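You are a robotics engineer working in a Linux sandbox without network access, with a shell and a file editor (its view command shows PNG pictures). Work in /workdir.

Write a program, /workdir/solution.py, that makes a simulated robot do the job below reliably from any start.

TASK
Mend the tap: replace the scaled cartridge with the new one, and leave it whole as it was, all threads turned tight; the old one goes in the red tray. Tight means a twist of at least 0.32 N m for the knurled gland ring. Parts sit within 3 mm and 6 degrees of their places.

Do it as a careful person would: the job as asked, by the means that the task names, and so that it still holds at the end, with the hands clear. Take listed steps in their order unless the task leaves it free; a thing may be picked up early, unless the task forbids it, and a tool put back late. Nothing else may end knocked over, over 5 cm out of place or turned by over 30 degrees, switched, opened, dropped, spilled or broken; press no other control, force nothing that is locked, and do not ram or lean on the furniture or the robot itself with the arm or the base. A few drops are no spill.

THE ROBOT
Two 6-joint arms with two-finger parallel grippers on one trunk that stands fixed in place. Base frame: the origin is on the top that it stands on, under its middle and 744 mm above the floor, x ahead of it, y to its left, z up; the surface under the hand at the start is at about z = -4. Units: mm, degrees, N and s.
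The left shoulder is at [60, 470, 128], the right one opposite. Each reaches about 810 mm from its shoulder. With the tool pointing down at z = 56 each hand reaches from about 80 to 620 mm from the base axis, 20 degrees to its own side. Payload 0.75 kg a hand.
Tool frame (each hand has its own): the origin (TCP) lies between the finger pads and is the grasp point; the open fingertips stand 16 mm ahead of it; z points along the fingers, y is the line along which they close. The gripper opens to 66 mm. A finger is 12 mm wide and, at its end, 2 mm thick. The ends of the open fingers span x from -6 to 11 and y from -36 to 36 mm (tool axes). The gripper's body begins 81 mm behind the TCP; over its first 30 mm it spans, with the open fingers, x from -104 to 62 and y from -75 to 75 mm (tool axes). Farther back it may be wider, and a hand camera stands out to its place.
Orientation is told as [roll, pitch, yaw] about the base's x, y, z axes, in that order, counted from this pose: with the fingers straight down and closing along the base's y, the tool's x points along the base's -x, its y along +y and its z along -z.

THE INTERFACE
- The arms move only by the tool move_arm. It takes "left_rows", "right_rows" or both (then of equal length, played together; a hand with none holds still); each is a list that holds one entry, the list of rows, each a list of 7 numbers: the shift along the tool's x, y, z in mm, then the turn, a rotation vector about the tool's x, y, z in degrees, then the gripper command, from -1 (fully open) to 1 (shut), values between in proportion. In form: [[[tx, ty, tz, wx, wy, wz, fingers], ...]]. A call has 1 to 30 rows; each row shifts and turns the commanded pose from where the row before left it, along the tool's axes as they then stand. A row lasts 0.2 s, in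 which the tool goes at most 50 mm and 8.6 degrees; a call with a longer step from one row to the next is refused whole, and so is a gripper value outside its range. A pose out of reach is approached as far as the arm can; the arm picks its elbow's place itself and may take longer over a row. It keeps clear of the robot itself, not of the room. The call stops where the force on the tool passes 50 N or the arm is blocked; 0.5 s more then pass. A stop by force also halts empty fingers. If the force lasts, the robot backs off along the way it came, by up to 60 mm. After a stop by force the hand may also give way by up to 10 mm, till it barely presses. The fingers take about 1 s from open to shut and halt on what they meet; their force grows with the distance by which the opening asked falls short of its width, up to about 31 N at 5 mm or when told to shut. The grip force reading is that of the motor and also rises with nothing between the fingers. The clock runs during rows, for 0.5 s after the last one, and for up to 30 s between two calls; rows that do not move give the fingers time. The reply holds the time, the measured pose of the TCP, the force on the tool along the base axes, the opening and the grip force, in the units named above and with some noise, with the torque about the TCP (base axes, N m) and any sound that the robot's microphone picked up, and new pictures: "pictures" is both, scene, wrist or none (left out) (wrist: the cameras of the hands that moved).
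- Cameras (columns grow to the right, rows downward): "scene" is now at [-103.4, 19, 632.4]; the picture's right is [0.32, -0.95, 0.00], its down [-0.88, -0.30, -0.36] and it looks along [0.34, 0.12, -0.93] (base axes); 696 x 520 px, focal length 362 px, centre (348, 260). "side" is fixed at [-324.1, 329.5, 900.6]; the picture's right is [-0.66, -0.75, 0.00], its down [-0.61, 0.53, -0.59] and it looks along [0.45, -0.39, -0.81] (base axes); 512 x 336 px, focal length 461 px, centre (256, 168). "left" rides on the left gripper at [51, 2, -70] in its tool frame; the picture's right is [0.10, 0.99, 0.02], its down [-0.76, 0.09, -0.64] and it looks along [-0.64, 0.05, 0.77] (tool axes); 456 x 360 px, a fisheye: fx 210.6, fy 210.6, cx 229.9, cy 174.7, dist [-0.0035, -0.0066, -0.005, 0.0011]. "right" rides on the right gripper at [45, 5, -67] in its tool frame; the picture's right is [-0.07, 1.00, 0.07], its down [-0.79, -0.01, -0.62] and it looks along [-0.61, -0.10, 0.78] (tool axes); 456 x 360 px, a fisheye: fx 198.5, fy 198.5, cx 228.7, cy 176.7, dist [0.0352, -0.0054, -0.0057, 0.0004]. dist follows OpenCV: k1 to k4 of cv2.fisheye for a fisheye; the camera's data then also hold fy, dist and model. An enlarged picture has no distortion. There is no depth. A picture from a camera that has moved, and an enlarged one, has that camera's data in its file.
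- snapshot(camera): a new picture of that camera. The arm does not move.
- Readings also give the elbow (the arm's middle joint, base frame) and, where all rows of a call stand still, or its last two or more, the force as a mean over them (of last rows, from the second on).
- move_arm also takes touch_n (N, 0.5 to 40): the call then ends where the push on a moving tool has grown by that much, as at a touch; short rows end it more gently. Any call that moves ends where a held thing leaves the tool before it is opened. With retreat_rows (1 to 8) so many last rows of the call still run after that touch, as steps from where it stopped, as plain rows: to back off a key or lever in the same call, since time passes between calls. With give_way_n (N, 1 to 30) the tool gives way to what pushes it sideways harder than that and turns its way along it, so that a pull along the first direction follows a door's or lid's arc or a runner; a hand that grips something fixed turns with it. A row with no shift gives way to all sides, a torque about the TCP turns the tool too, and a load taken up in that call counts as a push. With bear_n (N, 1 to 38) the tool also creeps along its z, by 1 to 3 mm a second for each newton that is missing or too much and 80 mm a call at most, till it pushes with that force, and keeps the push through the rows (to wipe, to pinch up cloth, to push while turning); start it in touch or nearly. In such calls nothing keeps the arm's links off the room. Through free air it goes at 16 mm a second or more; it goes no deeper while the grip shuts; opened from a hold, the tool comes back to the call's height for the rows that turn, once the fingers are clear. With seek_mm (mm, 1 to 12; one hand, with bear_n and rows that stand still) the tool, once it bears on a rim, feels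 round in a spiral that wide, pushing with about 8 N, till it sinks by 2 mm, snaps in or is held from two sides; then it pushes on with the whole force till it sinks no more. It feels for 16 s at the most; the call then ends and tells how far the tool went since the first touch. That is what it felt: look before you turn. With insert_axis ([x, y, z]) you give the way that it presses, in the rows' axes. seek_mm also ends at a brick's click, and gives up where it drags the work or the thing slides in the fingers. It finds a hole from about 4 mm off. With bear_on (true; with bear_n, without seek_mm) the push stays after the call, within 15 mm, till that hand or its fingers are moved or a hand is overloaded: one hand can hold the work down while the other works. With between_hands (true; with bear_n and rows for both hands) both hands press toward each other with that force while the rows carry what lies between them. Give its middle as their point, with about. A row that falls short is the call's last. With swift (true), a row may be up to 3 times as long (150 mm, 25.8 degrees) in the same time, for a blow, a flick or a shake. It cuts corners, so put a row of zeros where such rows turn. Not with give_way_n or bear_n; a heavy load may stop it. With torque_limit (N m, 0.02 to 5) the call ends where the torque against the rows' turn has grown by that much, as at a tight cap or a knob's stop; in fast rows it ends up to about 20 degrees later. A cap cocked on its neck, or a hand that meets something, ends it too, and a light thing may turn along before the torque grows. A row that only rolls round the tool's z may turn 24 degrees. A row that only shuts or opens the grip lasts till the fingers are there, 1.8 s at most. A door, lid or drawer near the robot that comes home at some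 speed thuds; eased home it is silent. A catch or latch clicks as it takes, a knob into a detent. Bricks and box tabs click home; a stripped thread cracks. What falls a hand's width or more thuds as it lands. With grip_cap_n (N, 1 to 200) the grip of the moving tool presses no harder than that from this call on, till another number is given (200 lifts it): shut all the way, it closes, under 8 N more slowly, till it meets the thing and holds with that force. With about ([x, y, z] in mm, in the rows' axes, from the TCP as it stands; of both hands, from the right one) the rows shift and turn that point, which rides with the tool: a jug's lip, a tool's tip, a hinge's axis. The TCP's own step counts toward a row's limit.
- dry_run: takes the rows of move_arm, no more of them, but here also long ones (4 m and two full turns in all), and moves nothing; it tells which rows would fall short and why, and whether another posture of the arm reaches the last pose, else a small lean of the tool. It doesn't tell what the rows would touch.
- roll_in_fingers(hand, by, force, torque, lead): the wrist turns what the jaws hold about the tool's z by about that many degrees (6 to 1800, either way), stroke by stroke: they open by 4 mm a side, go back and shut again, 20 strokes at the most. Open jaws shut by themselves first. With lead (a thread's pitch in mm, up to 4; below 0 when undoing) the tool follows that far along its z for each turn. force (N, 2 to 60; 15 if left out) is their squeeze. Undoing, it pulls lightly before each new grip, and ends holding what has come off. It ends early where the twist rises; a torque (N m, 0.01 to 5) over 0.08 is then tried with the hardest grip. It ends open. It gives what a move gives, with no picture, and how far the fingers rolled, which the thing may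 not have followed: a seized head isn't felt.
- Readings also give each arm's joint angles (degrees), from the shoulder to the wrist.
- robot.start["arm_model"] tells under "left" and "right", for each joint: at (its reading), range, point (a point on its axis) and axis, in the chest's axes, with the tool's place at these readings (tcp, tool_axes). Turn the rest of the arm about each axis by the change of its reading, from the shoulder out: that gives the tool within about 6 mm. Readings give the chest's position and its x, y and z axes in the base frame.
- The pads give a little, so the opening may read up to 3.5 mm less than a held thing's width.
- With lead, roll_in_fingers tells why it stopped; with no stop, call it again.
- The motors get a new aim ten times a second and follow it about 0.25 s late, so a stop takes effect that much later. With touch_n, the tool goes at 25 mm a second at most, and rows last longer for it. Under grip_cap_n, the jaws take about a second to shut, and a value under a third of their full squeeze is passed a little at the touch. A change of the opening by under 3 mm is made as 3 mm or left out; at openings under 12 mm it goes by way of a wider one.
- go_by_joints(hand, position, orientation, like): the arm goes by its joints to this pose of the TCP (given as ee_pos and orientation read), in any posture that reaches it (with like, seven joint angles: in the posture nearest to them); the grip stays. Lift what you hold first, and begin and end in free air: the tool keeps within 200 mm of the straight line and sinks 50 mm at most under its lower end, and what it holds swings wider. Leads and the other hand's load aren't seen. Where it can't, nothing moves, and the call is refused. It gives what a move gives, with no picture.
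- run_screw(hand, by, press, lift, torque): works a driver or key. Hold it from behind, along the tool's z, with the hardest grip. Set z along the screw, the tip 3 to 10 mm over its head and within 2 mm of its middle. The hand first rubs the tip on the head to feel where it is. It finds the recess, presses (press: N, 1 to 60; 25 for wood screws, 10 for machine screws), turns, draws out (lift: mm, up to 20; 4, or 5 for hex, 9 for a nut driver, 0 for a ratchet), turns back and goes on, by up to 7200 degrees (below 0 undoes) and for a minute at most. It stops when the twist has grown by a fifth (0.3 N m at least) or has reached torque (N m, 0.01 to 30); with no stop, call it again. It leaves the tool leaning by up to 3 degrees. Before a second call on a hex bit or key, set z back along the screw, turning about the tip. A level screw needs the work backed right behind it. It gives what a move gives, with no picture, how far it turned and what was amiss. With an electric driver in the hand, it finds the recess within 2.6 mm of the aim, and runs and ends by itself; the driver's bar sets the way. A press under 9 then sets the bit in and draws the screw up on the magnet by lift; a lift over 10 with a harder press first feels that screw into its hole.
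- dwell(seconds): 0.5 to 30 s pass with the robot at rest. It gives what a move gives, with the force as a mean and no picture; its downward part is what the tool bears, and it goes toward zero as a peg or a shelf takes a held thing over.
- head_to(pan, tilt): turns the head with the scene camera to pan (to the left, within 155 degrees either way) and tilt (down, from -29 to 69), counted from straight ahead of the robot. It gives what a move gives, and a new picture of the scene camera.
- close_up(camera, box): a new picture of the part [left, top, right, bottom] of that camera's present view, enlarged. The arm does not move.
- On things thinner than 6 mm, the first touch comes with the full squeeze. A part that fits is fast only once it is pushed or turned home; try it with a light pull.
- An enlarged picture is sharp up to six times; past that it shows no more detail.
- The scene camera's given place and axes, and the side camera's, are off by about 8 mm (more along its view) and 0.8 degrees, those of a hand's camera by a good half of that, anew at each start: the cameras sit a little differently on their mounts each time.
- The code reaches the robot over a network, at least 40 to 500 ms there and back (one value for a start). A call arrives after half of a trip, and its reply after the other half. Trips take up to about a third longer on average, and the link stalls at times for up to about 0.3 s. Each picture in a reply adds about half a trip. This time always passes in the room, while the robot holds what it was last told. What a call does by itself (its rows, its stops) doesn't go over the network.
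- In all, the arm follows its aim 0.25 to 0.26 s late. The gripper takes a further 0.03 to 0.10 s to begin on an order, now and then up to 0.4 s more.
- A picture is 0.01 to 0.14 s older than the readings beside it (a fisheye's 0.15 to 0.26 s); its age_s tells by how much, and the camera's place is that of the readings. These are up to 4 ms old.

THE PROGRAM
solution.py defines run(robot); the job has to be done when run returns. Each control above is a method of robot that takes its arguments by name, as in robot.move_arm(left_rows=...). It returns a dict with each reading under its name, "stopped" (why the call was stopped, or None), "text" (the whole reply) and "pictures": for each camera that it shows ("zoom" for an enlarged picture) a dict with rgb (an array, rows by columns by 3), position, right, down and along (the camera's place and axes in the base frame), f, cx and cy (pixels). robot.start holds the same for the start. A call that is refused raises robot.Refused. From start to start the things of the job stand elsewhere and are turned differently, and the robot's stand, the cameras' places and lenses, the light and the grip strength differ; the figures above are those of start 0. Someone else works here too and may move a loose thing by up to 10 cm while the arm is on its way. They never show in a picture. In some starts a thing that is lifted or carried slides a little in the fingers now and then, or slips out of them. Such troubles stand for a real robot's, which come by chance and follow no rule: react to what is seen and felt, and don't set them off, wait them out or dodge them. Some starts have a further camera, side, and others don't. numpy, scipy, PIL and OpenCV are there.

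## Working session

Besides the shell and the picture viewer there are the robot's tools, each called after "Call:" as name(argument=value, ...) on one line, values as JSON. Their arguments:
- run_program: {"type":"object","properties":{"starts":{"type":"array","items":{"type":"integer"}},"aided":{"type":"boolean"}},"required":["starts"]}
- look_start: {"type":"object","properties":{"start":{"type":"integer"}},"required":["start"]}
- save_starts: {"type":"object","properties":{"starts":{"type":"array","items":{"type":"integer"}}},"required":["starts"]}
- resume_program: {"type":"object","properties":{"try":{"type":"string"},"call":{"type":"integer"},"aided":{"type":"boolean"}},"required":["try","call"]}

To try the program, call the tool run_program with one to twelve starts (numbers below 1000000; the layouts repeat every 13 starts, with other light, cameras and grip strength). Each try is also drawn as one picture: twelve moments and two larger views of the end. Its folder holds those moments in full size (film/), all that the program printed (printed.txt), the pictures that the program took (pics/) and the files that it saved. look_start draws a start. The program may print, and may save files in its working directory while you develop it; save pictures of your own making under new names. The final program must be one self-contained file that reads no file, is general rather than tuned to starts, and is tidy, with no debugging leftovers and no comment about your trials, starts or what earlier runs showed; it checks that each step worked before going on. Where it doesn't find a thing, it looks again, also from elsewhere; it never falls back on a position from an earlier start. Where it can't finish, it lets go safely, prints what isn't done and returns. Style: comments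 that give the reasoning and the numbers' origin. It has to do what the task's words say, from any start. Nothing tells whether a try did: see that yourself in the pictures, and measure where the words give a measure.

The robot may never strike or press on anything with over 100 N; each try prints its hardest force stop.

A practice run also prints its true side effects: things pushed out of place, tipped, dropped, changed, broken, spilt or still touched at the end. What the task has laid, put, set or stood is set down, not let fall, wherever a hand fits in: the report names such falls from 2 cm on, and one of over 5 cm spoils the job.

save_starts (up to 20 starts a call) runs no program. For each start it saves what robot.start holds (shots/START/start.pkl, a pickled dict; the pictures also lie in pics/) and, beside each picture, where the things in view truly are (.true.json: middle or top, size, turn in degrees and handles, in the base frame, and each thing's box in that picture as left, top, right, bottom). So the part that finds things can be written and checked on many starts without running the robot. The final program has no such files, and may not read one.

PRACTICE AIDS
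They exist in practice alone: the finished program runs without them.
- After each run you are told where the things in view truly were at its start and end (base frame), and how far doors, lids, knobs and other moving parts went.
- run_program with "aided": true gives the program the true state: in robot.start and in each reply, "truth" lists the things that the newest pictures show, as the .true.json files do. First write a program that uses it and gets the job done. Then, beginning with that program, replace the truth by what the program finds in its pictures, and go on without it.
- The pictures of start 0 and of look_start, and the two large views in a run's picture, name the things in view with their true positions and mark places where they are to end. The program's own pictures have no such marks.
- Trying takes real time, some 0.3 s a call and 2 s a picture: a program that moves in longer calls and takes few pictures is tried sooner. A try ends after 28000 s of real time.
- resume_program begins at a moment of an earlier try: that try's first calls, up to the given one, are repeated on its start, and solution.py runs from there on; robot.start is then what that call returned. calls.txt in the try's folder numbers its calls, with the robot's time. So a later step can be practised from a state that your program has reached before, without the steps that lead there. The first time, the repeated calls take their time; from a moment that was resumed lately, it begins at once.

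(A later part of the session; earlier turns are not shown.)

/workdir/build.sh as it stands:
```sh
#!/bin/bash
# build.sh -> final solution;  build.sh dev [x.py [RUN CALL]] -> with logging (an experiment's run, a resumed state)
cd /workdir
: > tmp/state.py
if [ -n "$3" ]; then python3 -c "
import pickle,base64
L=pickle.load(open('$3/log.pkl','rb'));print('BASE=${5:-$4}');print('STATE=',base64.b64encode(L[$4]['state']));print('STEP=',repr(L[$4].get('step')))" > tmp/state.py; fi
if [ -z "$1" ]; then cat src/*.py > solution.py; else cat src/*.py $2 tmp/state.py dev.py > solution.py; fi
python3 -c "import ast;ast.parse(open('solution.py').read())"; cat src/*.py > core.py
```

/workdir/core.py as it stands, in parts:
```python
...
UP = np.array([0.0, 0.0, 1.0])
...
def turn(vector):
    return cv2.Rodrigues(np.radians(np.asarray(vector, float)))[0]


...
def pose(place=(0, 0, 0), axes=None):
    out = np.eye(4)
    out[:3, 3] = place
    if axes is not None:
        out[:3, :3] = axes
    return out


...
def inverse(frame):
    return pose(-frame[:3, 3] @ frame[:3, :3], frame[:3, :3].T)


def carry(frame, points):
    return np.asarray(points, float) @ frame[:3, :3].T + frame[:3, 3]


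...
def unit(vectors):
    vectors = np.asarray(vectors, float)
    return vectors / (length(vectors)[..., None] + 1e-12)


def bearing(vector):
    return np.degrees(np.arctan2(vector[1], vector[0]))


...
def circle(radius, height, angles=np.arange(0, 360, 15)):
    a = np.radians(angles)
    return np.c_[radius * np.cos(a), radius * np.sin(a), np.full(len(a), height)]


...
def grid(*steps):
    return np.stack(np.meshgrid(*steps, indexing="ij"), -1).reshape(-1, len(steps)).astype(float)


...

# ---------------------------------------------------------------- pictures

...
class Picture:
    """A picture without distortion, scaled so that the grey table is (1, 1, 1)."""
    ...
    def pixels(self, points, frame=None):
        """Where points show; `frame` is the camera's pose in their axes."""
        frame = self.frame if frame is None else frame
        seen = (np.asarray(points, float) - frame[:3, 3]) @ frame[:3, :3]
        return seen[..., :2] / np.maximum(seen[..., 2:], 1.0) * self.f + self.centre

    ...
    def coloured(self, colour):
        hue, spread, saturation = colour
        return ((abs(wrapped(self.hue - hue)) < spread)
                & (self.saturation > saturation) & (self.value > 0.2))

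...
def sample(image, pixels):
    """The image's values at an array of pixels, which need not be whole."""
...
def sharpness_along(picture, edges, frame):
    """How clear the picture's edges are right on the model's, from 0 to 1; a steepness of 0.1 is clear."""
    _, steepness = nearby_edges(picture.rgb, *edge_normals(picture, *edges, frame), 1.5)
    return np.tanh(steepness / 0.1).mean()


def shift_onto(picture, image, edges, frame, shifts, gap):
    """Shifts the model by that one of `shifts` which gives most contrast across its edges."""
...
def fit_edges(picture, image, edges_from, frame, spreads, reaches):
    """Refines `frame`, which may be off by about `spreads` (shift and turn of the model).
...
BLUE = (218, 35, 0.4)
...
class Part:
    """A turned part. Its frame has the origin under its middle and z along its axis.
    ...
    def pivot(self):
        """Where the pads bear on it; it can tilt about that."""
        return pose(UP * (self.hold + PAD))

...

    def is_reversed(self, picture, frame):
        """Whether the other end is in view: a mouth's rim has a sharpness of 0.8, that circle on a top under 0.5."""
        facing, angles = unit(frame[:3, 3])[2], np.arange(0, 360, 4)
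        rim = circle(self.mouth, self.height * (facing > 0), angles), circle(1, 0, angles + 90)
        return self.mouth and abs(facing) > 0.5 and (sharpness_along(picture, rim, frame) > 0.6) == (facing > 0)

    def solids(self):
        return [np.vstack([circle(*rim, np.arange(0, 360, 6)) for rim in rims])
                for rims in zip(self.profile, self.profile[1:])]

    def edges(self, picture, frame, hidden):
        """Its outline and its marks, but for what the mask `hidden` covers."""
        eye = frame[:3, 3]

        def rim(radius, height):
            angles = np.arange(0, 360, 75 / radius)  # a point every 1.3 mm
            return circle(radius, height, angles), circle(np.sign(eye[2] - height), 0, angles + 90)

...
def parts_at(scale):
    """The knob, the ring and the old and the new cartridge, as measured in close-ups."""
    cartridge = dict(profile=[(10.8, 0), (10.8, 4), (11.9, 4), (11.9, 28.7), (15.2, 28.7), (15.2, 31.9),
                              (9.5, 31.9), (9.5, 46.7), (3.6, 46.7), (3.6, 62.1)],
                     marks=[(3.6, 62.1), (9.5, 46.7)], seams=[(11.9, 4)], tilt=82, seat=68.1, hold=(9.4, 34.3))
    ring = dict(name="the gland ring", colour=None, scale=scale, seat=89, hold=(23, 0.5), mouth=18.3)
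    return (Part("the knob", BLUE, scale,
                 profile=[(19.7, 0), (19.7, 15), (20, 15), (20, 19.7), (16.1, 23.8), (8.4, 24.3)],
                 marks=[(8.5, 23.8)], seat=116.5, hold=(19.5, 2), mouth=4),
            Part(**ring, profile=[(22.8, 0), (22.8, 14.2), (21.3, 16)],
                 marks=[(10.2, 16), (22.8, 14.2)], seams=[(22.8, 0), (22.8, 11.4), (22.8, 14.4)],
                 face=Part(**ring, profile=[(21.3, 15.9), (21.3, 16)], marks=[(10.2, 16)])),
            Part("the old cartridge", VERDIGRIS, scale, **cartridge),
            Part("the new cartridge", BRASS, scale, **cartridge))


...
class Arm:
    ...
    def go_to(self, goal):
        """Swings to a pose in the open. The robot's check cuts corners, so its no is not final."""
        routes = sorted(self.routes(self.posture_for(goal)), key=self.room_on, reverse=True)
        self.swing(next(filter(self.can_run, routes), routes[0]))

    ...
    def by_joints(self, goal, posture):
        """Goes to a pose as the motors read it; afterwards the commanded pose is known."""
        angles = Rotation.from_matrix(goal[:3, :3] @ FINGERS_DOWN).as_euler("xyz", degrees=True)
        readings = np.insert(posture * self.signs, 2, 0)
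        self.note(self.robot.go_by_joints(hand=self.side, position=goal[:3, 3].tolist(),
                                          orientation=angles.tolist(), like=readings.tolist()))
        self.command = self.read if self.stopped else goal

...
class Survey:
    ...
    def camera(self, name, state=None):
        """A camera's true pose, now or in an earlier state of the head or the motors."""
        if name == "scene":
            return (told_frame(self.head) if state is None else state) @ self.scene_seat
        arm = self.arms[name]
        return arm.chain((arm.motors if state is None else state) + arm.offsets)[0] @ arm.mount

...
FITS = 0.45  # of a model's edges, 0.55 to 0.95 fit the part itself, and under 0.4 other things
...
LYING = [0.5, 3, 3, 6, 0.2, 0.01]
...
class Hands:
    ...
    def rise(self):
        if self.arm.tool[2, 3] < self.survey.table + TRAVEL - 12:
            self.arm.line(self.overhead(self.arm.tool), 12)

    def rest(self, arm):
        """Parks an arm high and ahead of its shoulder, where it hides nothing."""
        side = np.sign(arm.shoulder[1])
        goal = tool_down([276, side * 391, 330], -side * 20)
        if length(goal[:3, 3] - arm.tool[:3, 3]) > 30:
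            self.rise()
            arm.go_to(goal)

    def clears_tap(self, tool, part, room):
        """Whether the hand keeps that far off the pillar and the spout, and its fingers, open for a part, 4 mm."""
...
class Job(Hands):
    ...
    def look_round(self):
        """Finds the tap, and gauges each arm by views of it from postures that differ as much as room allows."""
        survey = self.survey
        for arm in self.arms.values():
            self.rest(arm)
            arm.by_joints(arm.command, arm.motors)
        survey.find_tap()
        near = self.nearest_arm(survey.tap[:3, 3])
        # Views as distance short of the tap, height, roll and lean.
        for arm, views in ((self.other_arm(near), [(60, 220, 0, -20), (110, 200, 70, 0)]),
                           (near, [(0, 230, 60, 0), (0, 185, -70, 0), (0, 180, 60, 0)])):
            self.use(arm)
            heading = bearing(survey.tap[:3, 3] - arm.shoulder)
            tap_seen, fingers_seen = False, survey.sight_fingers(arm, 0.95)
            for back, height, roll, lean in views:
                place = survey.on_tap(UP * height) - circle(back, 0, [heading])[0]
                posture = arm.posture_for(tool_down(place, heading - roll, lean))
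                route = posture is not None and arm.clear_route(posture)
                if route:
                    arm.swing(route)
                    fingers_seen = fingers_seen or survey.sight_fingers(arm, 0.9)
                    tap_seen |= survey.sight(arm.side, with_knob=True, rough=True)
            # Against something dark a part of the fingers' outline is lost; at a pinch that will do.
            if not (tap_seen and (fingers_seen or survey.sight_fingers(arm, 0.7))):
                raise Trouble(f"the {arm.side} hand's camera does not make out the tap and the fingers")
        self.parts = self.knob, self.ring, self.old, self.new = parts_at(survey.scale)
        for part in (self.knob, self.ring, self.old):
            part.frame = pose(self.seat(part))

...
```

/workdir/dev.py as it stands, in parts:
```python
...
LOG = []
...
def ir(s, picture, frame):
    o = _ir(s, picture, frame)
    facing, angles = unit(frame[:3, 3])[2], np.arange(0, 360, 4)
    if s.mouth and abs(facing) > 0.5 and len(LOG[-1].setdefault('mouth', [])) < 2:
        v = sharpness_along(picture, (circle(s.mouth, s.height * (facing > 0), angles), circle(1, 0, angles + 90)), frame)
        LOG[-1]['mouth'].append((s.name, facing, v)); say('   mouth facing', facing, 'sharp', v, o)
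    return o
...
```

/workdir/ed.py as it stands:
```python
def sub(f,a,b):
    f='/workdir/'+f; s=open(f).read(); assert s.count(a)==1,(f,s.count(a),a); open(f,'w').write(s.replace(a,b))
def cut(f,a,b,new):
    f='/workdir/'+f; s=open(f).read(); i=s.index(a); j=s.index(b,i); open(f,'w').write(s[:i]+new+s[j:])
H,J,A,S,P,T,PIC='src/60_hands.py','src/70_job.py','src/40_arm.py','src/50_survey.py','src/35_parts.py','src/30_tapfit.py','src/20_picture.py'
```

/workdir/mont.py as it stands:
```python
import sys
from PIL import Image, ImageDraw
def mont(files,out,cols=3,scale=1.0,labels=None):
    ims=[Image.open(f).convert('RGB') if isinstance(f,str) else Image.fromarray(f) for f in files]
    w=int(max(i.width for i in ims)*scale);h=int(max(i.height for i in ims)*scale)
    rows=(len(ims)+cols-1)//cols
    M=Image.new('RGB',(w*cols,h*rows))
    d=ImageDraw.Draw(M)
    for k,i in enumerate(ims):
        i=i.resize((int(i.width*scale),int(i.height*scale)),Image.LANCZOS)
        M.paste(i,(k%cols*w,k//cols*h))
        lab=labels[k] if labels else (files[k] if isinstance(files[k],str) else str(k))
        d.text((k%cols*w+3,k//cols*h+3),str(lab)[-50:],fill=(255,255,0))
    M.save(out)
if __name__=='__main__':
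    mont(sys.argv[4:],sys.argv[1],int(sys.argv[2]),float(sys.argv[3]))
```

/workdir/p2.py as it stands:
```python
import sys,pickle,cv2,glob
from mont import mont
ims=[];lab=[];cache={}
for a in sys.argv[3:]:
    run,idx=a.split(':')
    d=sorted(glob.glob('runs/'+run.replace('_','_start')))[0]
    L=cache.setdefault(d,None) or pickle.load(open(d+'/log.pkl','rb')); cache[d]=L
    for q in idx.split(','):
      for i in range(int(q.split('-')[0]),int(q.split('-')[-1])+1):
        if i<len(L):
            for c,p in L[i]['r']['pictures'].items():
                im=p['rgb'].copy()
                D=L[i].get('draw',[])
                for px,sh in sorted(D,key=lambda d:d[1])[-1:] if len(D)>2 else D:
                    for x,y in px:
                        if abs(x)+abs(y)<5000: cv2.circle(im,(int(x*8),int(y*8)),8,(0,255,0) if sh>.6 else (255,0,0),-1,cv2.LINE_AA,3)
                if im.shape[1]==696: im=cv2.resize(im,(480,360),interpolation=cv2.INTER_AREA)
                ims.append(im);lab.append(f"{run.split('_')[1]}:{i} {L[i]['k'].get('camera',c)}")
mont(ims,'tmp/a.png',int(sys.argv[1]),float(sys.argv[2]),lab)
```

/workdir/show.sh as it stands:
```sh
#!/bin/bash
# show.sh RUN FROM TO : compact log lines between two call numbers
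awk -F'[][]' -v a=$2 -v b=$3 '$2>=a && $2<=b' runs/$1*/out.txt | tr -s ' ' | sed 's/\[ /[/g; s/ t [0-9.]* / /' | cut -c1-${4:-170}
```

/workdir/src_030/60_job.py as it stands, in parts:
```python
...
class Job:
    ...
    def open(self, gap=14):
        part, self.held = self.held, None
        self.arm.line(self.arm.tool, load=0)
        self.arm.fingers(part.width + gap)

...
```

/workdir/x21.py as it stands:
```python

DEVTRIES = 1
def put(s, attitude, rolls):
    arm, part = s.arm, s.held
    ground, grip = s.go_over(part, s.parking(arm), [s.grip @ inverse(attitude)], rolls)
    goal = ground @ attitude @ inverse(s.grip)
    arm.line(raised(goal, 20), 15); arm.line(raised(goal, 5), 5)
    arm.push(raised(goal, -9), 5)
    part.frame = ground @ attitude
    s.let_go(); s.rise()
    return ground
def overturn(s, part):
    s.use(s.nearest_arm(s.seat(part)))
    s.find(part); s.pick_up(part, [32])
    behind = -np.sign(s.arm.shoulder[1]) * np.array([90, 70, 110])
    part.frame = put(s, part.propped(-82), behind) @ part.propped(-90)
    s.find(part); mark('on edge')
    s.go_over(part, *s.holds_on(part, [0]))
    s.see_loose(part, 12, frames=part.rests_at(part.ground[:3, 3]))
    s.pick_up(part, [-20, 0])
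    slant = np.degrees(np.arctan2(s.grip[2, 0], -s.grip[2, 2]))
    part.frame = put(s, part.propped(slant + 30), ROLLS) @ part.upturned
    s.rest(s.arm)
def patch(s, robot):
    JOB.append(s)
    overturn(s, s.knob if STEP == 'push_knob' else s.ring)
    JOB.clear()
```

View /workdir/tmp/a.png

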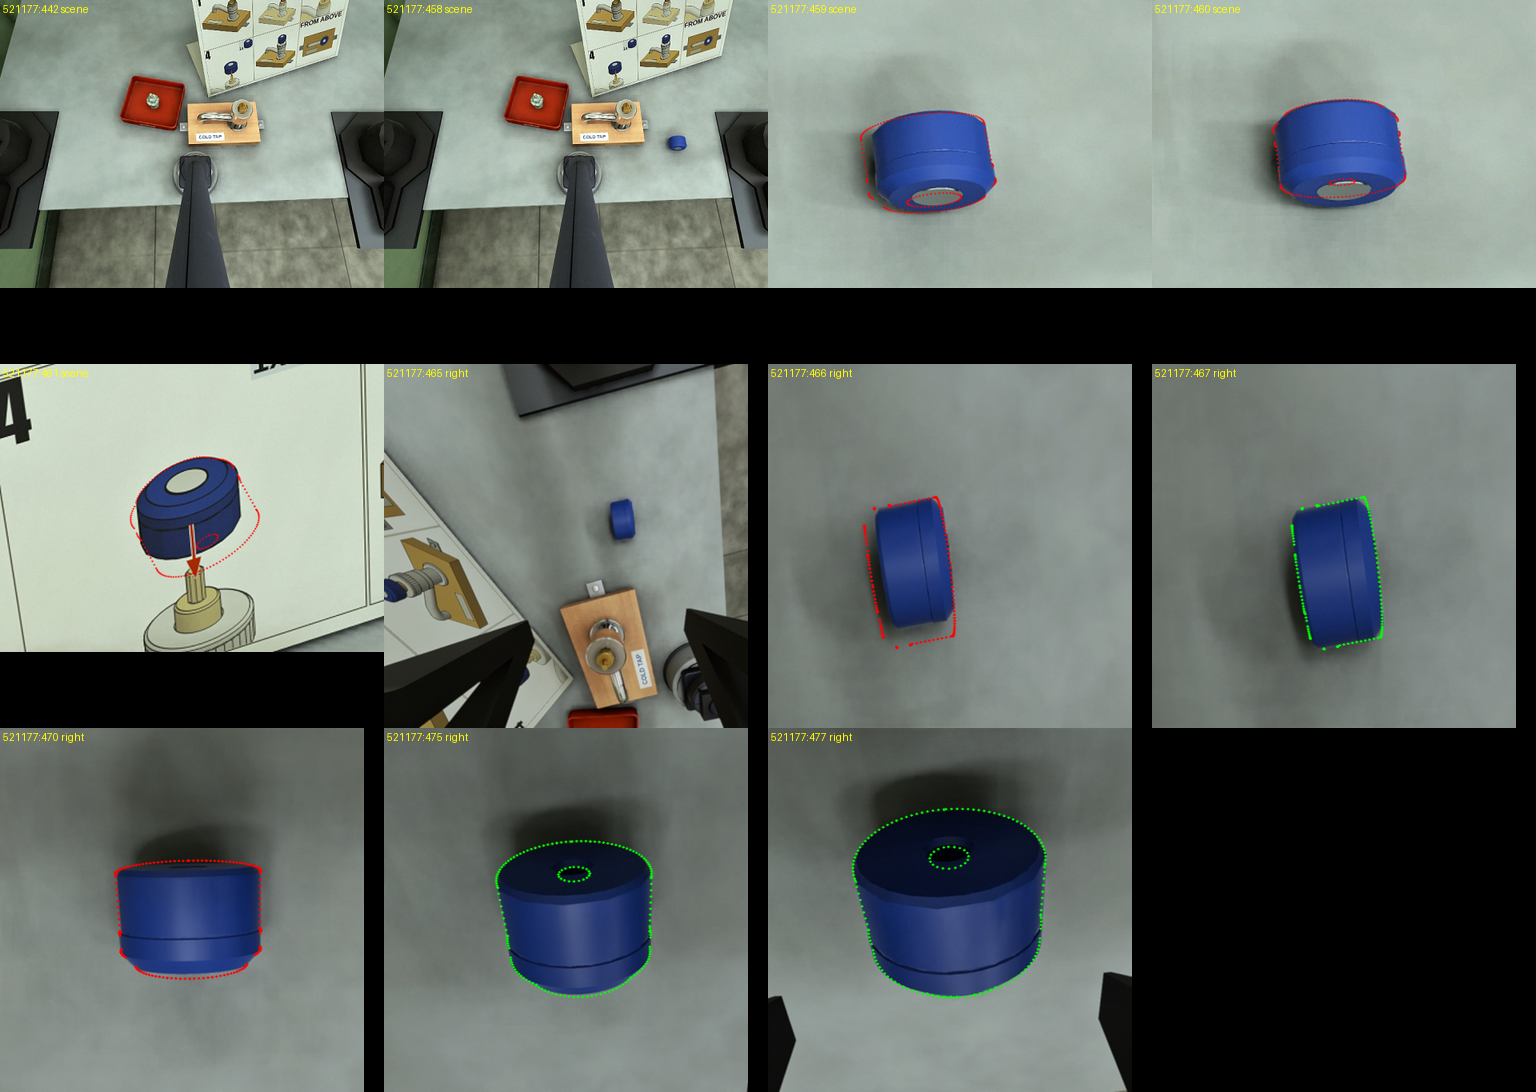

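```bash
cd /workdir && ./show.sh 083 439 465 170 | grep -v "SEE\|mouth"; python3 - <<'E'
import pickle,numpy as np
L=pickle.load(open('/workdir/runs/083_start521177/log.pkl','rb'))
for i in range(443,465):
    e=L[i]
    if e['n']=='move_arm': print(i,e['r']['right_joint angles'],len(e['k']['right_rows'][0]),np.round(np.sum(e['k']['right_rows'][0],0)[:6],1))
L=pickle.load(open('/workdir/runs/082_start521177/log.pkl','rb'))
for i in range(391,404):
    e=L[i]
    if e['n']=='move_arm': print(i,e['r']['right_joint angles'])
print(L[356]['r'].get('arm_model',{}).get('right',{}).get('range'))
E
```

```text
[439] r [75.3 -234.5 189.2] [-0.3 30. 129.6] F [-0.8 0.2 -10.1] Tz 0.06 w 40.2 30.6
[441] r [284.9 -377.5 342.5] [3.3 -1. 22. ] F [-9.9 -2.8 -12.9] Tz -0.07 w 40.2 31.2
[444] r [307.5 -397.1 179.6] [0.4 -49.7 -77. ] F [6.8 7.7 2.4] Tz -0.21 w 40.2 30.3
[445] r [69.2 -237.8 180.1] [0.7 -51. -2.5] F [-6.3 12.9 -1.5] Tz 0.13 w 40.2 30.6
[446] r [72.2 -237.3 49.5] [3.2 -50.5 -5. ] F [-4. 4. 6.1] Tz -0.22 w 40.2 30.8
[447] r [72.3 -240.2 31.9] [1.7 -50.5 -4.2] F [1.2 -4.4 4.2] Tz -0.13 w 40.2 30.7
[448] r [72.3 -241.8 28.2] [0.6 -50.5 -3.8] F [5.9 -10.4 3.2] Tz -0.01 w 40.2 30.5
[449] r [72.7 -240.7 26.5] [1.1 -50.7 -4.1] F [3.2 -7.7 13.1] Tz 0.07 w 40.2 30.3
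[450] r [73.1 -239.7 26.6] [1.4 -50.9 -4.2] F [4.9 -12. 16.6] Tz 0.04 w 40.2 30.7
[451] r [73.1 -239.6 26.6] [1.8 -50.8 -4.9] F [8.9 -8.8 22.4] Tz 0.26 w 40.2 30.9
[452] r [75.9 -239.9 26.4] [4.1 -51.2 -6.9] F [-5.6 11.2 -4.6] Tz -0.2 w 40.2 31.2
[453] r [75.9 -239.9 26.4] [4.1 -51.2 -6.9] F [2.8 -3.4 0.9] Tz 0.17 w 55.0 0.1
[454] r [77.5 -247.3 188.3] [6. -49.5 -7.6] F [1.1 1.1 -10.1] Tz 0.18 w 55.0 0.1
[456] r [308.7 -436.9 254.2] [-18.6 -7.2 -39.5] F [1.3 0.8 -9.4] Tz 0.05 w 55.0 0.1
[457] r [293.7 -376.9 340.2] [3.6 -0.1 22.3] F [0.2 1.7 -9.5] Tz -0.08 w 55.0 0.0
[462] r [293.9 -377.3 340.2] [3.4 -0.1 22.6] F [0.2 -0.5 -1.9] Tz -0.01 w 65.9 0.1
[464] r [110.7 -175.4 264.9] [1. 10.7 82.1] F [1. 2.3 8.6] Tz 0.03 w 65.9 0.1
444 [46.2, -4.2, 0.0, 118.6, -40.3, 97.2, 130.4] 30 [-14.6 -62.5 114.2  10.3 -20.9 111.6]
445 [121.7, -9.2, 0.0, 124.5, -40.9, 97.6, 131.5] 13 [ 190.6  -49.8 -236.   -57.6    1.   -46.8]
446 [121.2, 8.1, 0.0, 135.7, -43.0, 75.3, 151.8] 10 [104.7  -1.8  89.1   0.3  -0.5   0.6]
447 [121.0, 11.4, 0.0, 136.1, -42.9, 72.9, 153.6] 5 [14.2 -1.8  9.4  1.   0.3 -0.2]
448 [121.0, 12.3, 0.0, 136.1, -42.5, 72.6, 153.7] 5 [ 2.8  0.4  1.1  0.3  0.1 -0.2]
449 [120.9, 12.7, 0.0, 136.1, -42.9, 72.3, 154.2] 5 [ 3.  -0.1  2.2 -0.1 -0.  -0. ]
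450 [120.9, 12.8, 0.0, 136.1, -43.3, 72.3, 154.5] 5 [ 1.4 -0.1  1.  -0.  -0.  -0. ]
451 [120.9, 12.8, 0.0, 136.0, -43.2, 72.3, 154.8] 5 [ 3.7 -3.   0.6  0.8  0.9  0.2]
452 [120.9, 12.8, 0.0, 136.6, -44.1, 72.0, 156.7] 2 [-12.5   2.5  -1.9  -2.3  -1.1   2.1]
453 [120.9, 12.8, 0.0, 136.6, -44.1, 72.0, 156.7] 2 [0. 0. 0. 0. 0. 0.]
454 [121.3, -13.4, 0.0, 126.3, -41.2, 97.4, 133.0] 15 [-129.3   10.1 -105.8   -1.5    1.6    1. ]
456 [19.8, -12.6, 0.0, 101.1, -15.9, 104.8, 58.9] 30 [-236.3    5.9  201.9   66.5   18.2    0.3]
457 [19.0, -15.7, 0.0, 84.9, 3.7, 111.9, -1.5] 12 [ 30.   39.2 -90.8 -21.4  -1.1 -64.2]
462 [19.0, -15.6, 0.0, 84.9, 3.6, 112.0, -1.9] 2 [0. 0. 0. 0. 0. 0.]
464 [79.9, -3.2, 0.0, 87.7, 0.5, 107.4, -1.5] 19 [-60.1 259.5 107.3   2.1  18.6 -58.1]
391 [125.2, 5.9, 0.0, 105.8, -43.4, 95.2, 123.5]
393 [124.8, 20.1, 0.0, 115.3, -44.8, 78.4, 140.3]
395 [128.6, 29.2, 0.0, 113.4, -51.1, 84.7, 148.6]
396 [128.6, 29.6, 0.0, 113.4, -50.7, 85.0, 148.7]
397 [128.6, 30.0, 0.0, 113.4, -50.8, 85.0, 149.0]
398 [128.6, 30.1, 0.0, 113.4, -51.0, 85.0, 149.1]
399 [128.6, 30.1, 0.0, 113.4, -51.0, 85.0, 149.1]
400 [128.6, 30.1, 0.0, 113.4, -51.0, 85.0, 149.1]
401 [128.6, 30.1, 0.0, 113.4, -51.0, 85.0, 149.1]
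402 [128.6, 11.2, 0.0, 106.7, -51.7, 101.3, 128.8]
[[-175.0, 175.0], [-104.0, 70.0], [0.0, 0.0], [2.0, 178.0], [-175.0, 175.0], [-105.0, 126.0], [-175.0, 175.0]]
```

```bash
cd /workdir && ./show.sh 083 416 439 170 | grep -v "SEE\|mouth"; python3 - <<'E'
import pickle,numpy as np
L=pickle.load(open('/workdir/runs/083_start521177/log.pkl','rb'))
for i in range(417,443):
    e=L[i]
    if e['n']=='move_arm': print(i,e['r']['right_joint angles'],len(e['k']['right_rows'][0]),np.round(np.sum(e['k']['right_rows'][0],0)[:6],1), e['r']['right_ft_torque'])
E
python3 p2.py 4 0.8 083_521177:420-438
```

```text
[418] r [206.6 -288.9 341.4] [0.5 -2.6 55.7] F [-6.6 -7.4 -12.8] Tz -0.03 w 65.9 0.0
[419] r [288. -386.3 338.9] [1. -1.9 23.1] F [-9.6 -1. -12.2] Tz -0.02 w 65.9 0.2
[422] r [288.2 -386.8 338.9] [1.1 -1.9 22.9] F [-8.8 -1.3 -8.6] Tz 0.02 w 62.1 0.1
[424] r [79.2 -234.8 179. ] [-0.1 32.9 129.8] F [-1.2 12.8 2.4] Tz -0.03 w 62.1 0.1
[425] r [77.6 -233.6 96.2] [-1.1 31.7 128.6] F [0.7 2.9 6.7] Tz 0.0 w 62.1 0.0
[427] r [77.3 -232.9 49.9] [-0.9 31.5 128. ] F [-0.6 3.3 7.4] Tz 0.02 w 62.1 0.1
[429] r [76.7 -232.3 23.5] [-0.8 31.9 127.6] F [0.5 3.9 6.7] Tz -0.03 w 62.1 0.1
[430] r [76.1 -234.3 16.3] [-0.6 32.3 127. ] F [0.7 -3.1 3.9] Tz 0.16 w 62.1 0.0
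[431] r [74. -235.3 15.4] [-0.4 32.3 126.7] F [3.3 -5.9 2.1] Tz 0.15 w 62.1 0.1
[432] r [72.8 -235.8 15.6] [0.3 32.3 127.3] F [1.6 -13.9 2.1] Tz 0.12 w 62.1 0.2
[433] r [72.1 -234.3 15.8] [0.2 32.1 126.9] F [2.1 -12.5 1.4] Tz 0.17 w 62.1 0.1
[434] r [72. -234.1 15.8] [0.1 32.1 126.8] F [0.7 -10.1 -1.6] Tz 0.11 w 62.1 0.1
[436] r [72.2 -233.5 16.1] [0.1 32. 126.7] F [0.3 -11. 0.1] Tz 0.12 w 40.2 30.6
[437] r [72. -232.4 33.1] [-0.1 30.9 127.7] F [0.6 -1.1 -9.9] Tz 0.11 w 40.2 31.3
[439] r [75.3 -234.5 189.2] [-0.3 30. 129.6] F [-0.8 0.2 -10.1] Tz 0.06 w 40.2 30.6
418 [50.4, -20.5, 0.0, 88.8, 0.7, 110.3, -4.5] 30 [  36.5   -4.  -147.6   -0.2    0.7  177.8] [0.18, -0.24, -0.03]
419 [19.3, -18.5, 0.0, 87.5, 1.1, 110.2, -2.9] 7 [ 4.00e+00 -1.29e+02 -5.00e-01  5.00e-01 -1.00e-01  3.26e+01] [-0.07, -0.07, -0.02]
422 [19.0, -18.5, 0.0, 87.5, 1.3, 110.2, -2.9] 2 [0. 0. 0. 0. 0. 0.] [-0.11, 0.08, 0.02]
424 [99.1, -3.8, 0.0, 110.5, -16.7, 102.9, -29.6] 24 [-195.5  236.    58.1   51.2   33.   -93.9] [-0.35, -0.06, -0.03]
425 [99.2, 2.2, 0.0, 120.3, -16.1, 86.5, -24.0] 7 [-50.    2.4  74.5  -0.6  -0.1   0.7] [-0.36, -0.17, 0.0]
427 [98.9, 8.0, 0.0, 123.5, -16.1, 77.8, -21.3] 5 [-24.3  -1.4  39.7  -0.6   0.3   0.8] [-0.4, -0.22, 0.02]
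429 [98.9, 12.1, 0.0, 124.5, -16.3, 73.4, -19.5] 5 [-16.1   2.6  21.4  -0.2   0.3   0.2] [-0.38, -0.16, -0.03]
430 [98.9, 13.4, 0.0, 124.8, -16.1, 72.5, -18.6] 5 [-3.9  1.   5.2 -0.4  0.2  0.4] [0.09, -0.01, 0.16]
431 [99.1, 13.5, 0.0, 124.8, -15.6, 72.5, -18.4] 3 [-1.3  1.  -0.8 -0.3 -0.1  0.2] [0.21, 0.09, 0.15]
432 [99.1, 13.5, 0.0, 124.8, -15.3, 72.7, -19.0] 3 [-0.5 -0.5 -0.7 -0.4 -0.1 -0.5] [0.45, 0.11, 0.12]
433 [99.1, 13.6, 0.0, 124.5, -15.1, 72.7, -18.7] 3 [-0.9 -0.2 -0.8 -0.1 -0.1  1. ] [0.39, 0.14, 0.17]
434 [99.1, 13.6, 0.0, 124.4, -15.1, 72.7, -18.7] 2 [-0.1 -0.6 -3.1  0.2 -0.6  0.2] [0.34, 0.12, 0.11]
436 [99.1, 13.6, 0.0, 124.3, -15.1, 72.7, -18.6] 2 [0. 0. 0. 0. 0. 0.] [0.3, 0.13, 0.12]
437 [99.1, 10.4, 0.0, 124.1, -15.0, 74.8, -20.4] 5 [  9.2  -1.9 -20.9   0.8  -2.3  -1. ] [0.39, 0.11, 0.11]
439 [99.0, -5.8, 0.0, 109.5, -15.4, 103.2, -30.0] 14 [  83.8   -0.7 -135.3    1.5   -0.6   -1.4] [0.41, 0.19, 0.06]
441 [19.7, -17.7, 0.0, 86.2, 3.4, 111.7, -0.6] 24 [  29.9 -268.2 -159.    -9.7  -32.7  106.7] [-0.01, -0.19, -0.07]
```

View /workdir/runs/083_start521177/film.png

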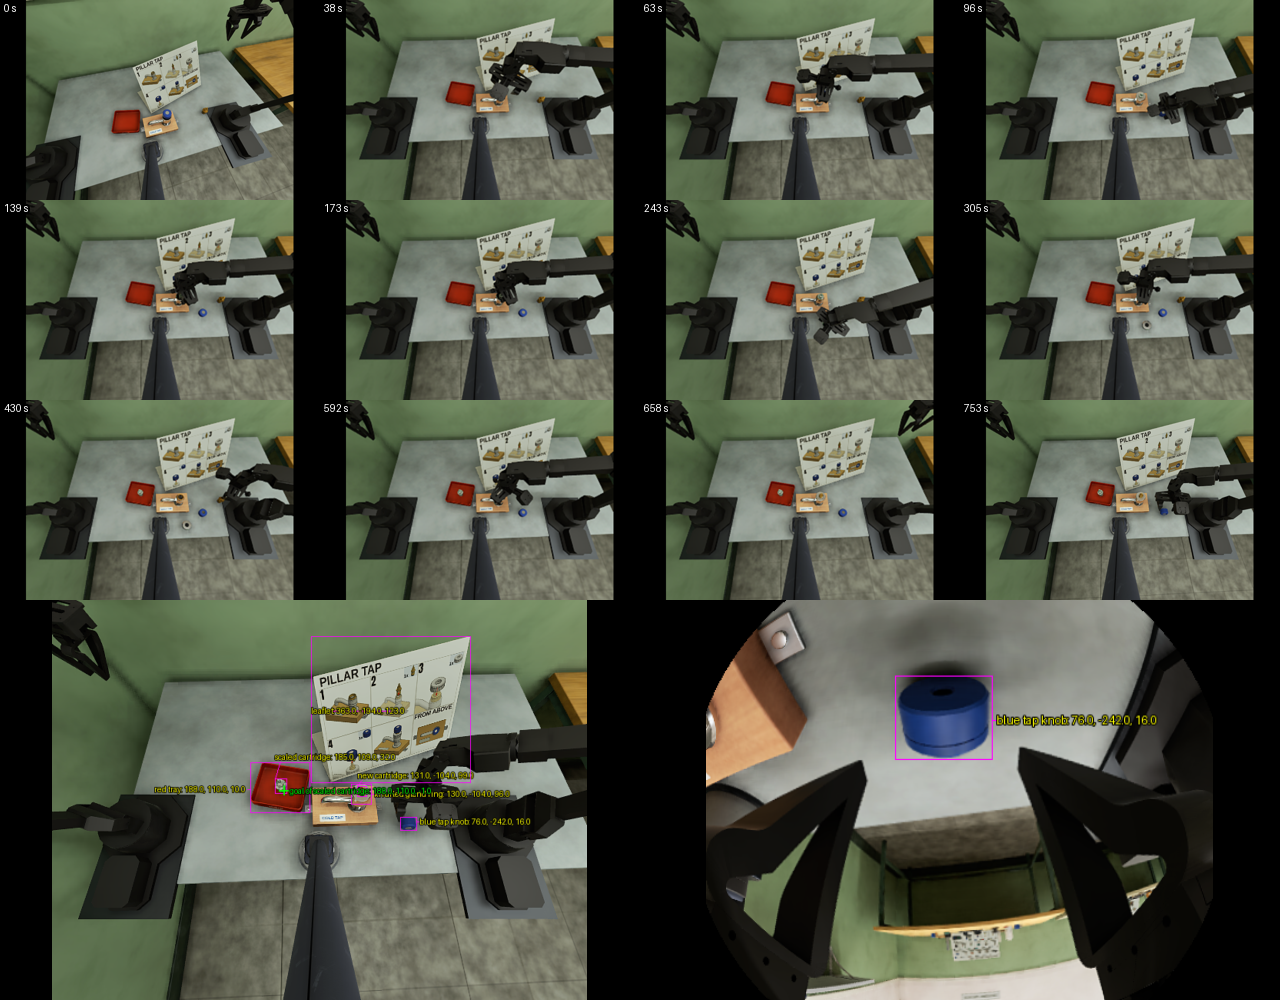

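```bash
cd /workdir && ./show.sh 081 416 422 120 | grep -v "SEE\|TRUTH"; cat > kn.py <<'E'
import glob,pickle,sys,numpy as np
from core import *
from mont import mont
np.set_printoptions(precision=2,suppress=True,linewidth=200)
L=pickle.load(open(glob.glob('runs/083_*')[0]+'/log.pkl','rb'))
V=[[(19.7, 0), (19.7, 15), (20, 15), (20, 19.7), (16.1, 23.8), (8.4, 24.3)],
   [(18.6, 0),(19.7,1), (19.7, 15), (20, 15), (20, 19.7), (16.1, 23.8), (8.4, 24.3)]]
ims=[]
for prof in V:
  for i in (460,467,470,475,477):
    e=L[i];s=e['scale'];pic=Picture(e['r']['pictures']['zoom'],e['frame'])
    part=Part('knob',BLUE,s,prof,[(8.5,23.8)],116.5,(19.5,2),tilt=84)
    f=L[475]['see'][2];c=carry(f,UP*part.height/2);c[2]=e['tap'][2,3];c[0]+=2
    part.frame=pose(c,turn(UP*(bearing(f[:3,2])+180)))@part.toppled
    hid=np.zeros(pic.value.shape,np.uint8)
    def edges(seen):
        p,t=part.edges(pic,part.pivot@seen,hid);return p-part.pivot[:3,3],t
    seen=inverse(part.frame@part.pivot)@pic.frame
    st=np.linspace(-8,8,31)
    seen=shift_onto(pic,pic.rgb,edges(seen),seen,grid(st,st,[0])@part.frame[:3,:3],4)
    seen,_,sh=fit_edges(pic,pic.rgb,edges,seen,LYING,(10,7,5))
    F=pic.frame@inverse(part.pivot@seen)
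    print(i,round(sh,2),round(float(sharpness_along(pic,edges(seen),seen)),2),carry(F,UP*part.height/2),carry(part.frame,UP*part.height/2)[2])
    im=e['r']['pictures']['zoom']['rgb'].copy();px=pic.pixels(edges(seen)[0],seen)
    c=px.mean(0).astype(int);im=cv2.resize(im,None,fx=2,fy=2)
    for x,y in px[::2]: cv2.circle(im,(int(2*x+1),int(2*y+1)),1,(0,255,0),-1)
    r=int(np.ptp(px,axis=0).max())+20
    ims.append(cv2.resize(im[max(2*c[1]-r,0):2*c[1]+r,max(2*c[0]-r,0):2*c[0]+r],(320,320)))
mont(ims,'tmp/a.png',5,1,['']*len(ims))
E
python3 kn.py
```

```text
[416] r [132.9 -103.9 187.4] [-0.7 1.3 -127.3] F [-0.7 -0.7 -9.5] Tz -0.04 w 65.9 0.1
[416] ===== push_knob
[418] r [206.7 -288.6 341.7] [0.5 -2.3 55.8] F [-7.3 -8.2 -12.7] Tz -0.01 w 65.9 0.0
[419] r [288. -387.2 339. ] [0.9 -1.8 23. ] F [-7.2 -1.3 -5.4] Tz 0.02 w 65.9 0.0
460 0.76 0.86 [  76.89 -244.35   21.01] 20.568034223351276
467 0.78 0.8 [  78.94 -245.38   21.09] 20.568034223351276
470 0.75 0.74 [  79.49 -245.75   20.48] 20.568034223351276
475 0.8 0.83 [  78.2  -245.16   18.24] 20.568034223351276
477 0.84 0.85 [  77.49 -244.93   17.36] 20.568034223351276
460 0.52 0.81 [  76.92 -244.08   21.75] 20.460425903721255
467 0.86 0.83 [  78.98 -245.46   21.04] 20.460425903721255
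470 0.82 0.78 [  79.56 -245.74   20.61] 20.460425903721255
475 0.82 0.87 [  78.77 -245.14   18.93] 20.460425903721255
477 0.89 0.89 [  78.22 -244.96   17.93] 20.460425903721255
```

View /workdir/tmp/a.png

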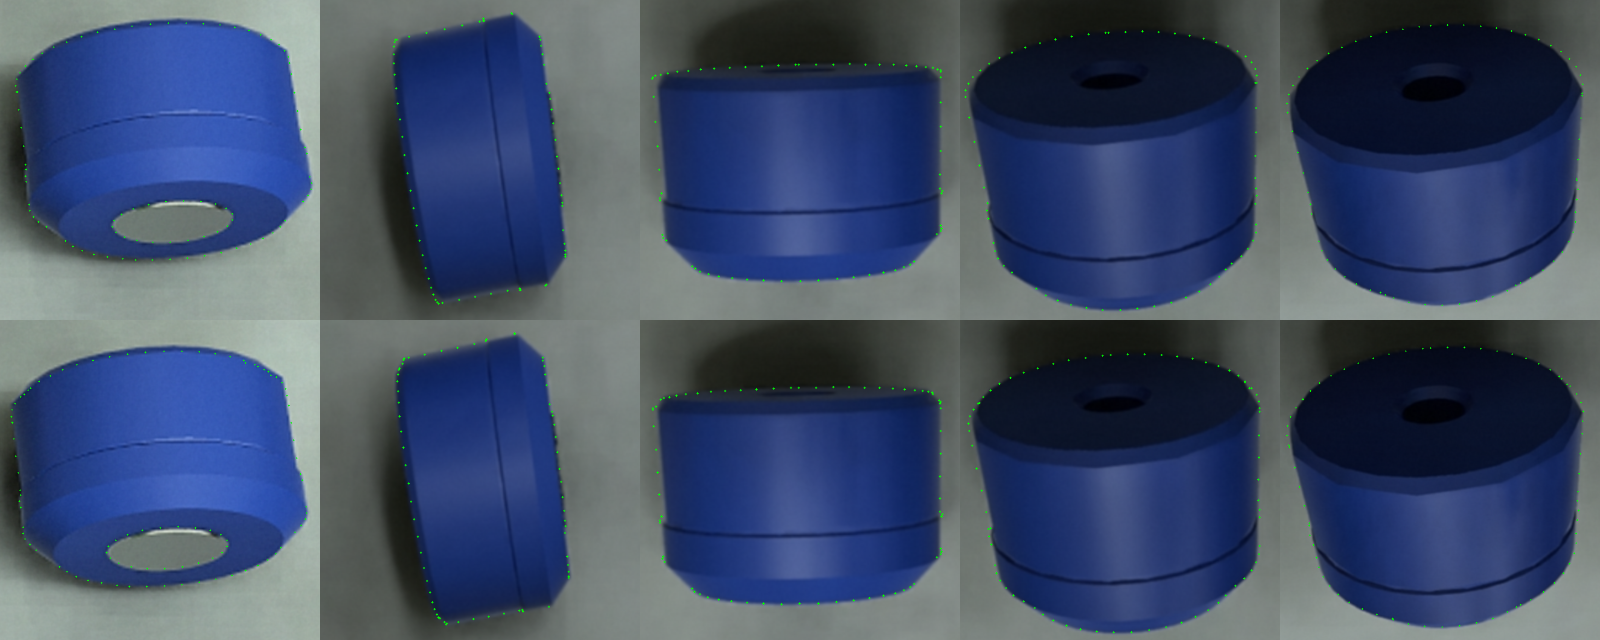

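```bash
cd /workdir && python3 - <<'E'
import glob,re,numpy as np
for d in sorted(glob.glob('runs/078_*')+glob.glob('runs/081_*')):
    out=[];
    for l in open(d+'/out.txt'):
        if '=====' in l: out.append('|'+l.split()[-1][:6])
        m=re.match(r'\[\d+\]\s+([rl]) t \S+ \[(.*?)\] \[(.*?)\]',l)
        if m:
            p=np.array(m[2].split(),float);g=np.array([276,391*(1 if m[1]=='l' else -1),330])
            if np.linalg.norm(p-g)<35: 
                v='%d'%np.linalg.norm(p-g)
                if out[-1]!=v: out.append(v)
            if 'stopped' in l: out.append('S')
    print(d[-4:],' '.join(out))
E
grep -n "stopped" runs/081_*/out.txt | cut -c1-400; ./show.sh 081 392 416 130 | grep -v "SEE\|TRUTH"
```

```text
2014 |look_r 6 5 3 |pull_k 2 |undo_r 1 |bin_ol 5 26 4 3 5 |insert 4 |screw_ 5 S |push_k 27 7 |check_ 3 |withdr
2015 |look_r 5 6 0 |pull_k 4 |undo_r 3 |bin_ol 1 5 1 |insert 5 |screw_ 5 S |push_k 4 |check_ 4 |withdr
2016 |look_r 6 5 4 2 |pull_k 3 |undo_r 4 |bin_ol 6 11 6 3 4 |insert 6 |screw_ 5 S |push_k 9 10 |check_ 7 |withdr
2017 |look_r 5 4 2 |pull_k 6 |undo_r 4 |bin_ol 6 4 5 |insert 6 |screw_ 5 |screw_ 4 S |push_k 5 6 |check_ 3 |withdr
2018 |look_r 5 7 3 |pull_k 4 |undo_r 5 |bin_ol 3 7 5 |insert 3 S |insert 4 |screw_ 4 S |push_k 4 |check_ 4 |withdr
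2019 |look_r 5 4 3 1 |pull_k 3 |undo_r 0 |bin_ol 5 26 4 5 |insert 4 |screw_ 6 S |push_k 7 |check_ 4 |withdr
2020 |look_r 11 8 7 |pull_k 5 |undo_r 6 5 |bin_ol 6 8 9 0 |insert 8 |screw_ 8 S |push_k 5 |check_ 5 |withdr
2021 |look_r 6 1 6 |pull_k 5 |undo_r 1 |bin_ol 5 28 6 4 8 |insert 6 |screw_ 1 S |push_k 7 |check_ 5 |withdr
381:[405]     r t 632.2 [ 133.1 -107.   106. ] [ 0.1 -0.1 19.3] F [-1.5  3.4 -0.4] Tz -0.81 w 46.7 31.3 stopped in row 23 (right hand): the torque grew by the amount asked; the commanded pose is now the measured one
[392] r [132.3 -106.9 106.5] [0.1 0. -70. ] F [-0.2 3.1 -6.1] Tz 0.05 w 46.1 31.5
[394] r [132.3 -106.9 106.5] [0. 0. -70.3] F [0.9 6.4 0.2] Tz -0.02 w 46.1 30.8
[395] r [132.1 -106.8 106.5] [-0. 0.1 -70.3] F [-0.4 0.3 -0.2] Tz 0.01 w 61.0 0.0
[396] r [132.4 -107.2 106.5] [0. -0.1 -131.6] F [1.5 2.7 -0.4] Tz -0.06 w 61.0 0.1
[397] r [132.4 -107.2 106.5] [0. -0.1 -130.9] F [-1.5 0.2 -0.4] Tz -0.02 w 46.1 31.0
[398] r [132.9 -107.3 105.3] [0.1 -0.1 -69.7] F [-0.8 -0.1 -0.5] Tz 0.11 w 46.1 30.6
[400] r [132.9 -107.3 105.3] [0. -0.1 -70.2] F [-1. 5.5 0.6] Tz 0.0 w 46.1 30.4
[401] r [132.7 -107.3 105.3] [0.1 0. -70.2] F [0.3 -1.3 0.4] Tz -0.01 w 61.1 0.1
[402] r [132.7 -107.3 105.3] [-0.1 -0.1 -131.2] F [1.5 7.3 1.9] Tz 0.03 w 61.1 0.1
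[403] r [132.4 -107.8 106.7] [-0.1 -0.1 -131.4] F [-0.1 1.9 -7.9] Tz 0.01 w 61.1 0.1
[404] r [132. -107.8 106.7] [-0.1 -0.1 -131.6] F [0.2 1.8 -5.3] Tz 0.04 w 46.7 31.1
[405] r [133.1 -107. 106. ] [0.1 -0.1 19.3] F [-1.5 3.4 -0.4] Tz -0.81 w 46.7 31.3 stopped in row 23 (right hand): the torque grew
[407] r [133.1 -107. 106. ] [0.3 0.3 20.4] F [-4.6 -1.6 -0.8] Tz -0.64 w 46.6 31.1
[408] r [134.8 -106.6 106. ] [0.6 0.2 22.9] F [-1.9 -2.3 -3.7] Tz -0.02 w 61.6 0.1
[409] r [136. -105.6 106.5] [-0.5 0.4 -132.5] F [0.5 -1.1 -2.2] Tz -0.03 w 61.6 0.1
[410] r [135.9 -106. 107.7] [-0.4 0.5 -127.9] F [0.5 0.8 -9.5] Tz -0.03 w 61.6 0.1
[411] r [134. -107.2 107.6] [-0.1 0.2 -127.6] F [-0.2 -6. -6. ] Tz 0.02 w 61.6 0.0
[412] r [132.9 -106.8 107.9] [-0.1 0.1 -128.1] F [0.4 0.6 0.9] Tz 0.07 w 46.2 30.8
[413] r [132.9 -106.8 107.9] [-0.1 0.1 -128.1] F [2.3 1.4 -0.4] Tz 0.66 w 46.2 30.7
[415] r [132. -104.9 108.2] [-0.3 0.5 -130.3] F [0.9 4.6 -4.2] Tz -0.02 w 65.9 0.0
[416] r [132.9 -103.9 187.4] [-0.7 1.3 -127.3] F [-0.7 -0.7 -9.5] Tz -0.04 w 65.9 0.1
[416] ===== push_knobTraceback (most recent call last):
  File "<stdin>", line 11, in <module>
IndexError: list index out of range
```

```bash
cd /workdir && python3 - <<'E'
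from ed import *
cut(P,'    def is_reversed','    def solids','''    def is_reversed(self, picture, frame):
        """Whether its other end faces the camera.

        The knob's foot is blue where its top has a steel cap. The ring's mouth
        has a sharpness of over 0.8, the same circle on its top of under 0.5.
        """
        facing, angles = unit(frame[:3, 3])[2], np.arange(0, 360, 4)
        if not self.mouth or abs(facing) < 0.7:
            return False
        rim = circle(self.mouth, self.height * (facing > 0), angles)
        if self.colour:
            foot = sample(picture.coloured(self.colour).astype(np.uint8), picture.pixels(rim, frame)).mean()
        else:
            foot = sharpness_along(picture, (rim, circle(1, 0, angles + 90)), frame)
        return (foot > 0.6) == (facing > 0)

''')
sub(P,'hold=(19.5, 2), mouth=4),','hold=(19.5, 2), tilt=84, mouth=5.5),')
sub(H,'''            self.rise()
            arm.go_to(goal)
''','''            self.rise()
            arm.go_to(goal)
        arm.by_joints(arm.command, arm.motors)  # a stop leaves the commanded pose uncertain by some degrees
''')
sub(J,'''            arm.by_joints(arm.command, arm.motors)
''','')
cut('dev.py','    if s.mouth and abs(facing)',"        LOG[-1]['mouth'].append",'''    if s.mouth and abs(facing) > 0.7 and len(LOG[-1].setdefault('mouth', [])) < 2:
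        rim = circle(s.mouth, s.height * (facing > 0), angles)
        v = sample(picture.coloured(s.colour).astype(np.uint8), picture.pixels(rim, frame)).mean() if s.colour else sharpness_along(picture, (rim, circle(1, 0, angles + 90)), frame)
''')
E
sed -i 's/^DEVTRIES = 1/DEVTRIES = 3/' x21.py; ./build.sh dev x21.py runs/081_start521177 416
cat > mouth.py <<'E'
import glob,pickle,sys,numpy as np
from core import *
np.set_printoptions(precision=2,suppress=True,linewidth=200)
R={}
for d in sorted(sum([glob.glob(f'runs/{r}_*/log.pkl') for r in sys.argv[1:]],[])):
    L=pickle.load(open(d,'rb'))
    for i,e in enumerate(L):
        if 'see' in e and e['see'][3]>FITS and 'cart' not in e['see'][0] and e['see'][2][2,2]>.5:
            name,f0,f1,sh,sp,side=e['see'][:6];cam=e['k']['camera']
            pic=Picture(e['r']['pictures']['zoom'],e['frame']);s=e['scale']
            a=np.arange(0,360,4);F=inverse(f1)@pic.frame
            v=sharpness_along(pic,(circle(18.3*s,16*s,a),circle(1,0,a+90)),F) if 'ring' in name else sample(pic.coloured(BLUE).astype(np.uint8),pic.pixels(circle(5.5*s,24.3*s,a),F)).mean()
            R.setdefault((name,'scene' if cam=='scene' else 'hand',str(sp)),[]).append((v,d[5:-8]+':%d'%i))
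for k,v in R.items():
    v.sort();print(k,len(v),np.percentile([x[0] for x in v],[0,50,90,99]),[(x[1],round(float(x[0]),2)) for x in v[-3:]])
E
python3 mouth.py 05[4-9] 06[0-9] 072 078
```

```text
('the gland ring', 'scene', '[3, 3, 0.5, 0.2, 0.2, 0.01]') 99 [0.02 0.06 0.09 0.8 ] [('064_start228:229', 0.62), ('062_start144:344', 0.8), ('062_start144:769', 0.82)]
('the gland ring', 'hand', '[3, 3, 0.5, 0.2, 0.2, 0.01]') 284 [0.03 0.16 0.23 0.57] [('062_start144:810', 0.65), ('062_start144:775', 0.78), ('062_start144:808', 0.87)]
('the gland ring', 'hand', '[0.3, 0.2, 1, 0.01, 0.01, 0.01]') 1173 [0.1  0.21 0.28 0.55] [('062_start144:946', 0.71), ('062_start144:849', 0.71), ('062_start144:333', 0.74)]
('the knob', 'scene', '[3, 3, 0.5, 0.2, 0.2, 0.01]') 72 [0. 0. 0. 0.] [('078_start2023:412', 0.0), ('078_start2024:460', 0.0), ('078_start2026:456', 0.0)]
('the knob', 'hand', '[3, 3, 0.5, 0.2, 0.2, 0.01]') 203 [0. 0. 0. 0.] [('078_start2026:462', 0.0), ('078_start2026:464', 0.0), ('078_start2026:467', 0.0)]
('the knob', 'hand', '[0.3, 0.2, 1, 0.01, 0.01, 0.01]') 342 [0. 0. 0. 0.] [('078_start2026:477', 0.0), ('078_start2026:51', 0.0), ('078_start2026:56', 0.0)]
('the knob', 'hand', '[0.1, 0.1, 1, 0.1, 0.1, 0.01]') 72 [0. 0. 0. 0.] [('078_start2023:36', 0.0), ('078_start2024:35', 0.0), ('078_start2026:35', 0.0)]
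('the gland ring', 'hand', '[0.1, 0.1, 1, 0.1, 0.1, 0.01]') 72 [0.08 0.14 0.17 0.22] [('072_start2011:81', 0.2), ('055_start204:81', 0.22), ('057_start230:79', 0.23)]
```

Call:
resume_program(try="081_start521177", call=416, aided=true)

```text
start 521177: the program ran to its end; ended at 733 s after 48 calls; force stops 0; side effects: none; picture: runs/084_start521177/film.png
truly, at the start (base frame, mm): new cartridge middle [145.0, -345.0, 28.0], turned -105.0 degrees; knurled gland ring middle [130.0, -104.0, 96.0], turned -88.0 degrees; blue tap knob middle [130.0, -104.0, 129.0], turned -88.0 degrees; scaled cartridge middle [130.0, -104.0, 99.0], turned -88.0 degrees; red tray top [188.0, 110.0, -1.0], turned -100.0 degrees; leaflet middle [363.0, -194.0, 123.0], turned -70.0 degrees
truly, at the end (base frame, mm): new cartridge middle [131.0, -104.0, 99.0], turned -82.0 degrees; knurled gland ring middle [130.0, -104.0, 96.0], turned 23.0 degrees; blue tap knob middle [72.0, -236.0, 16.0], turned 86.0 degrees; scaled cartridge middle [185.0, 109.0, 32.0], turned 87.0 degrees; red tray top [188.0, 110.0, -1.0], turned -100.0 degrees; leaflet middle [363.0, -194.0, 123.0], turned -70.0 degrees; red tray middle [188.0, 110.0, 10.0], turned -100.0 degrees
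<run_path>.Trouble: the knob is not where it was ['[461] ===== on edge']
```

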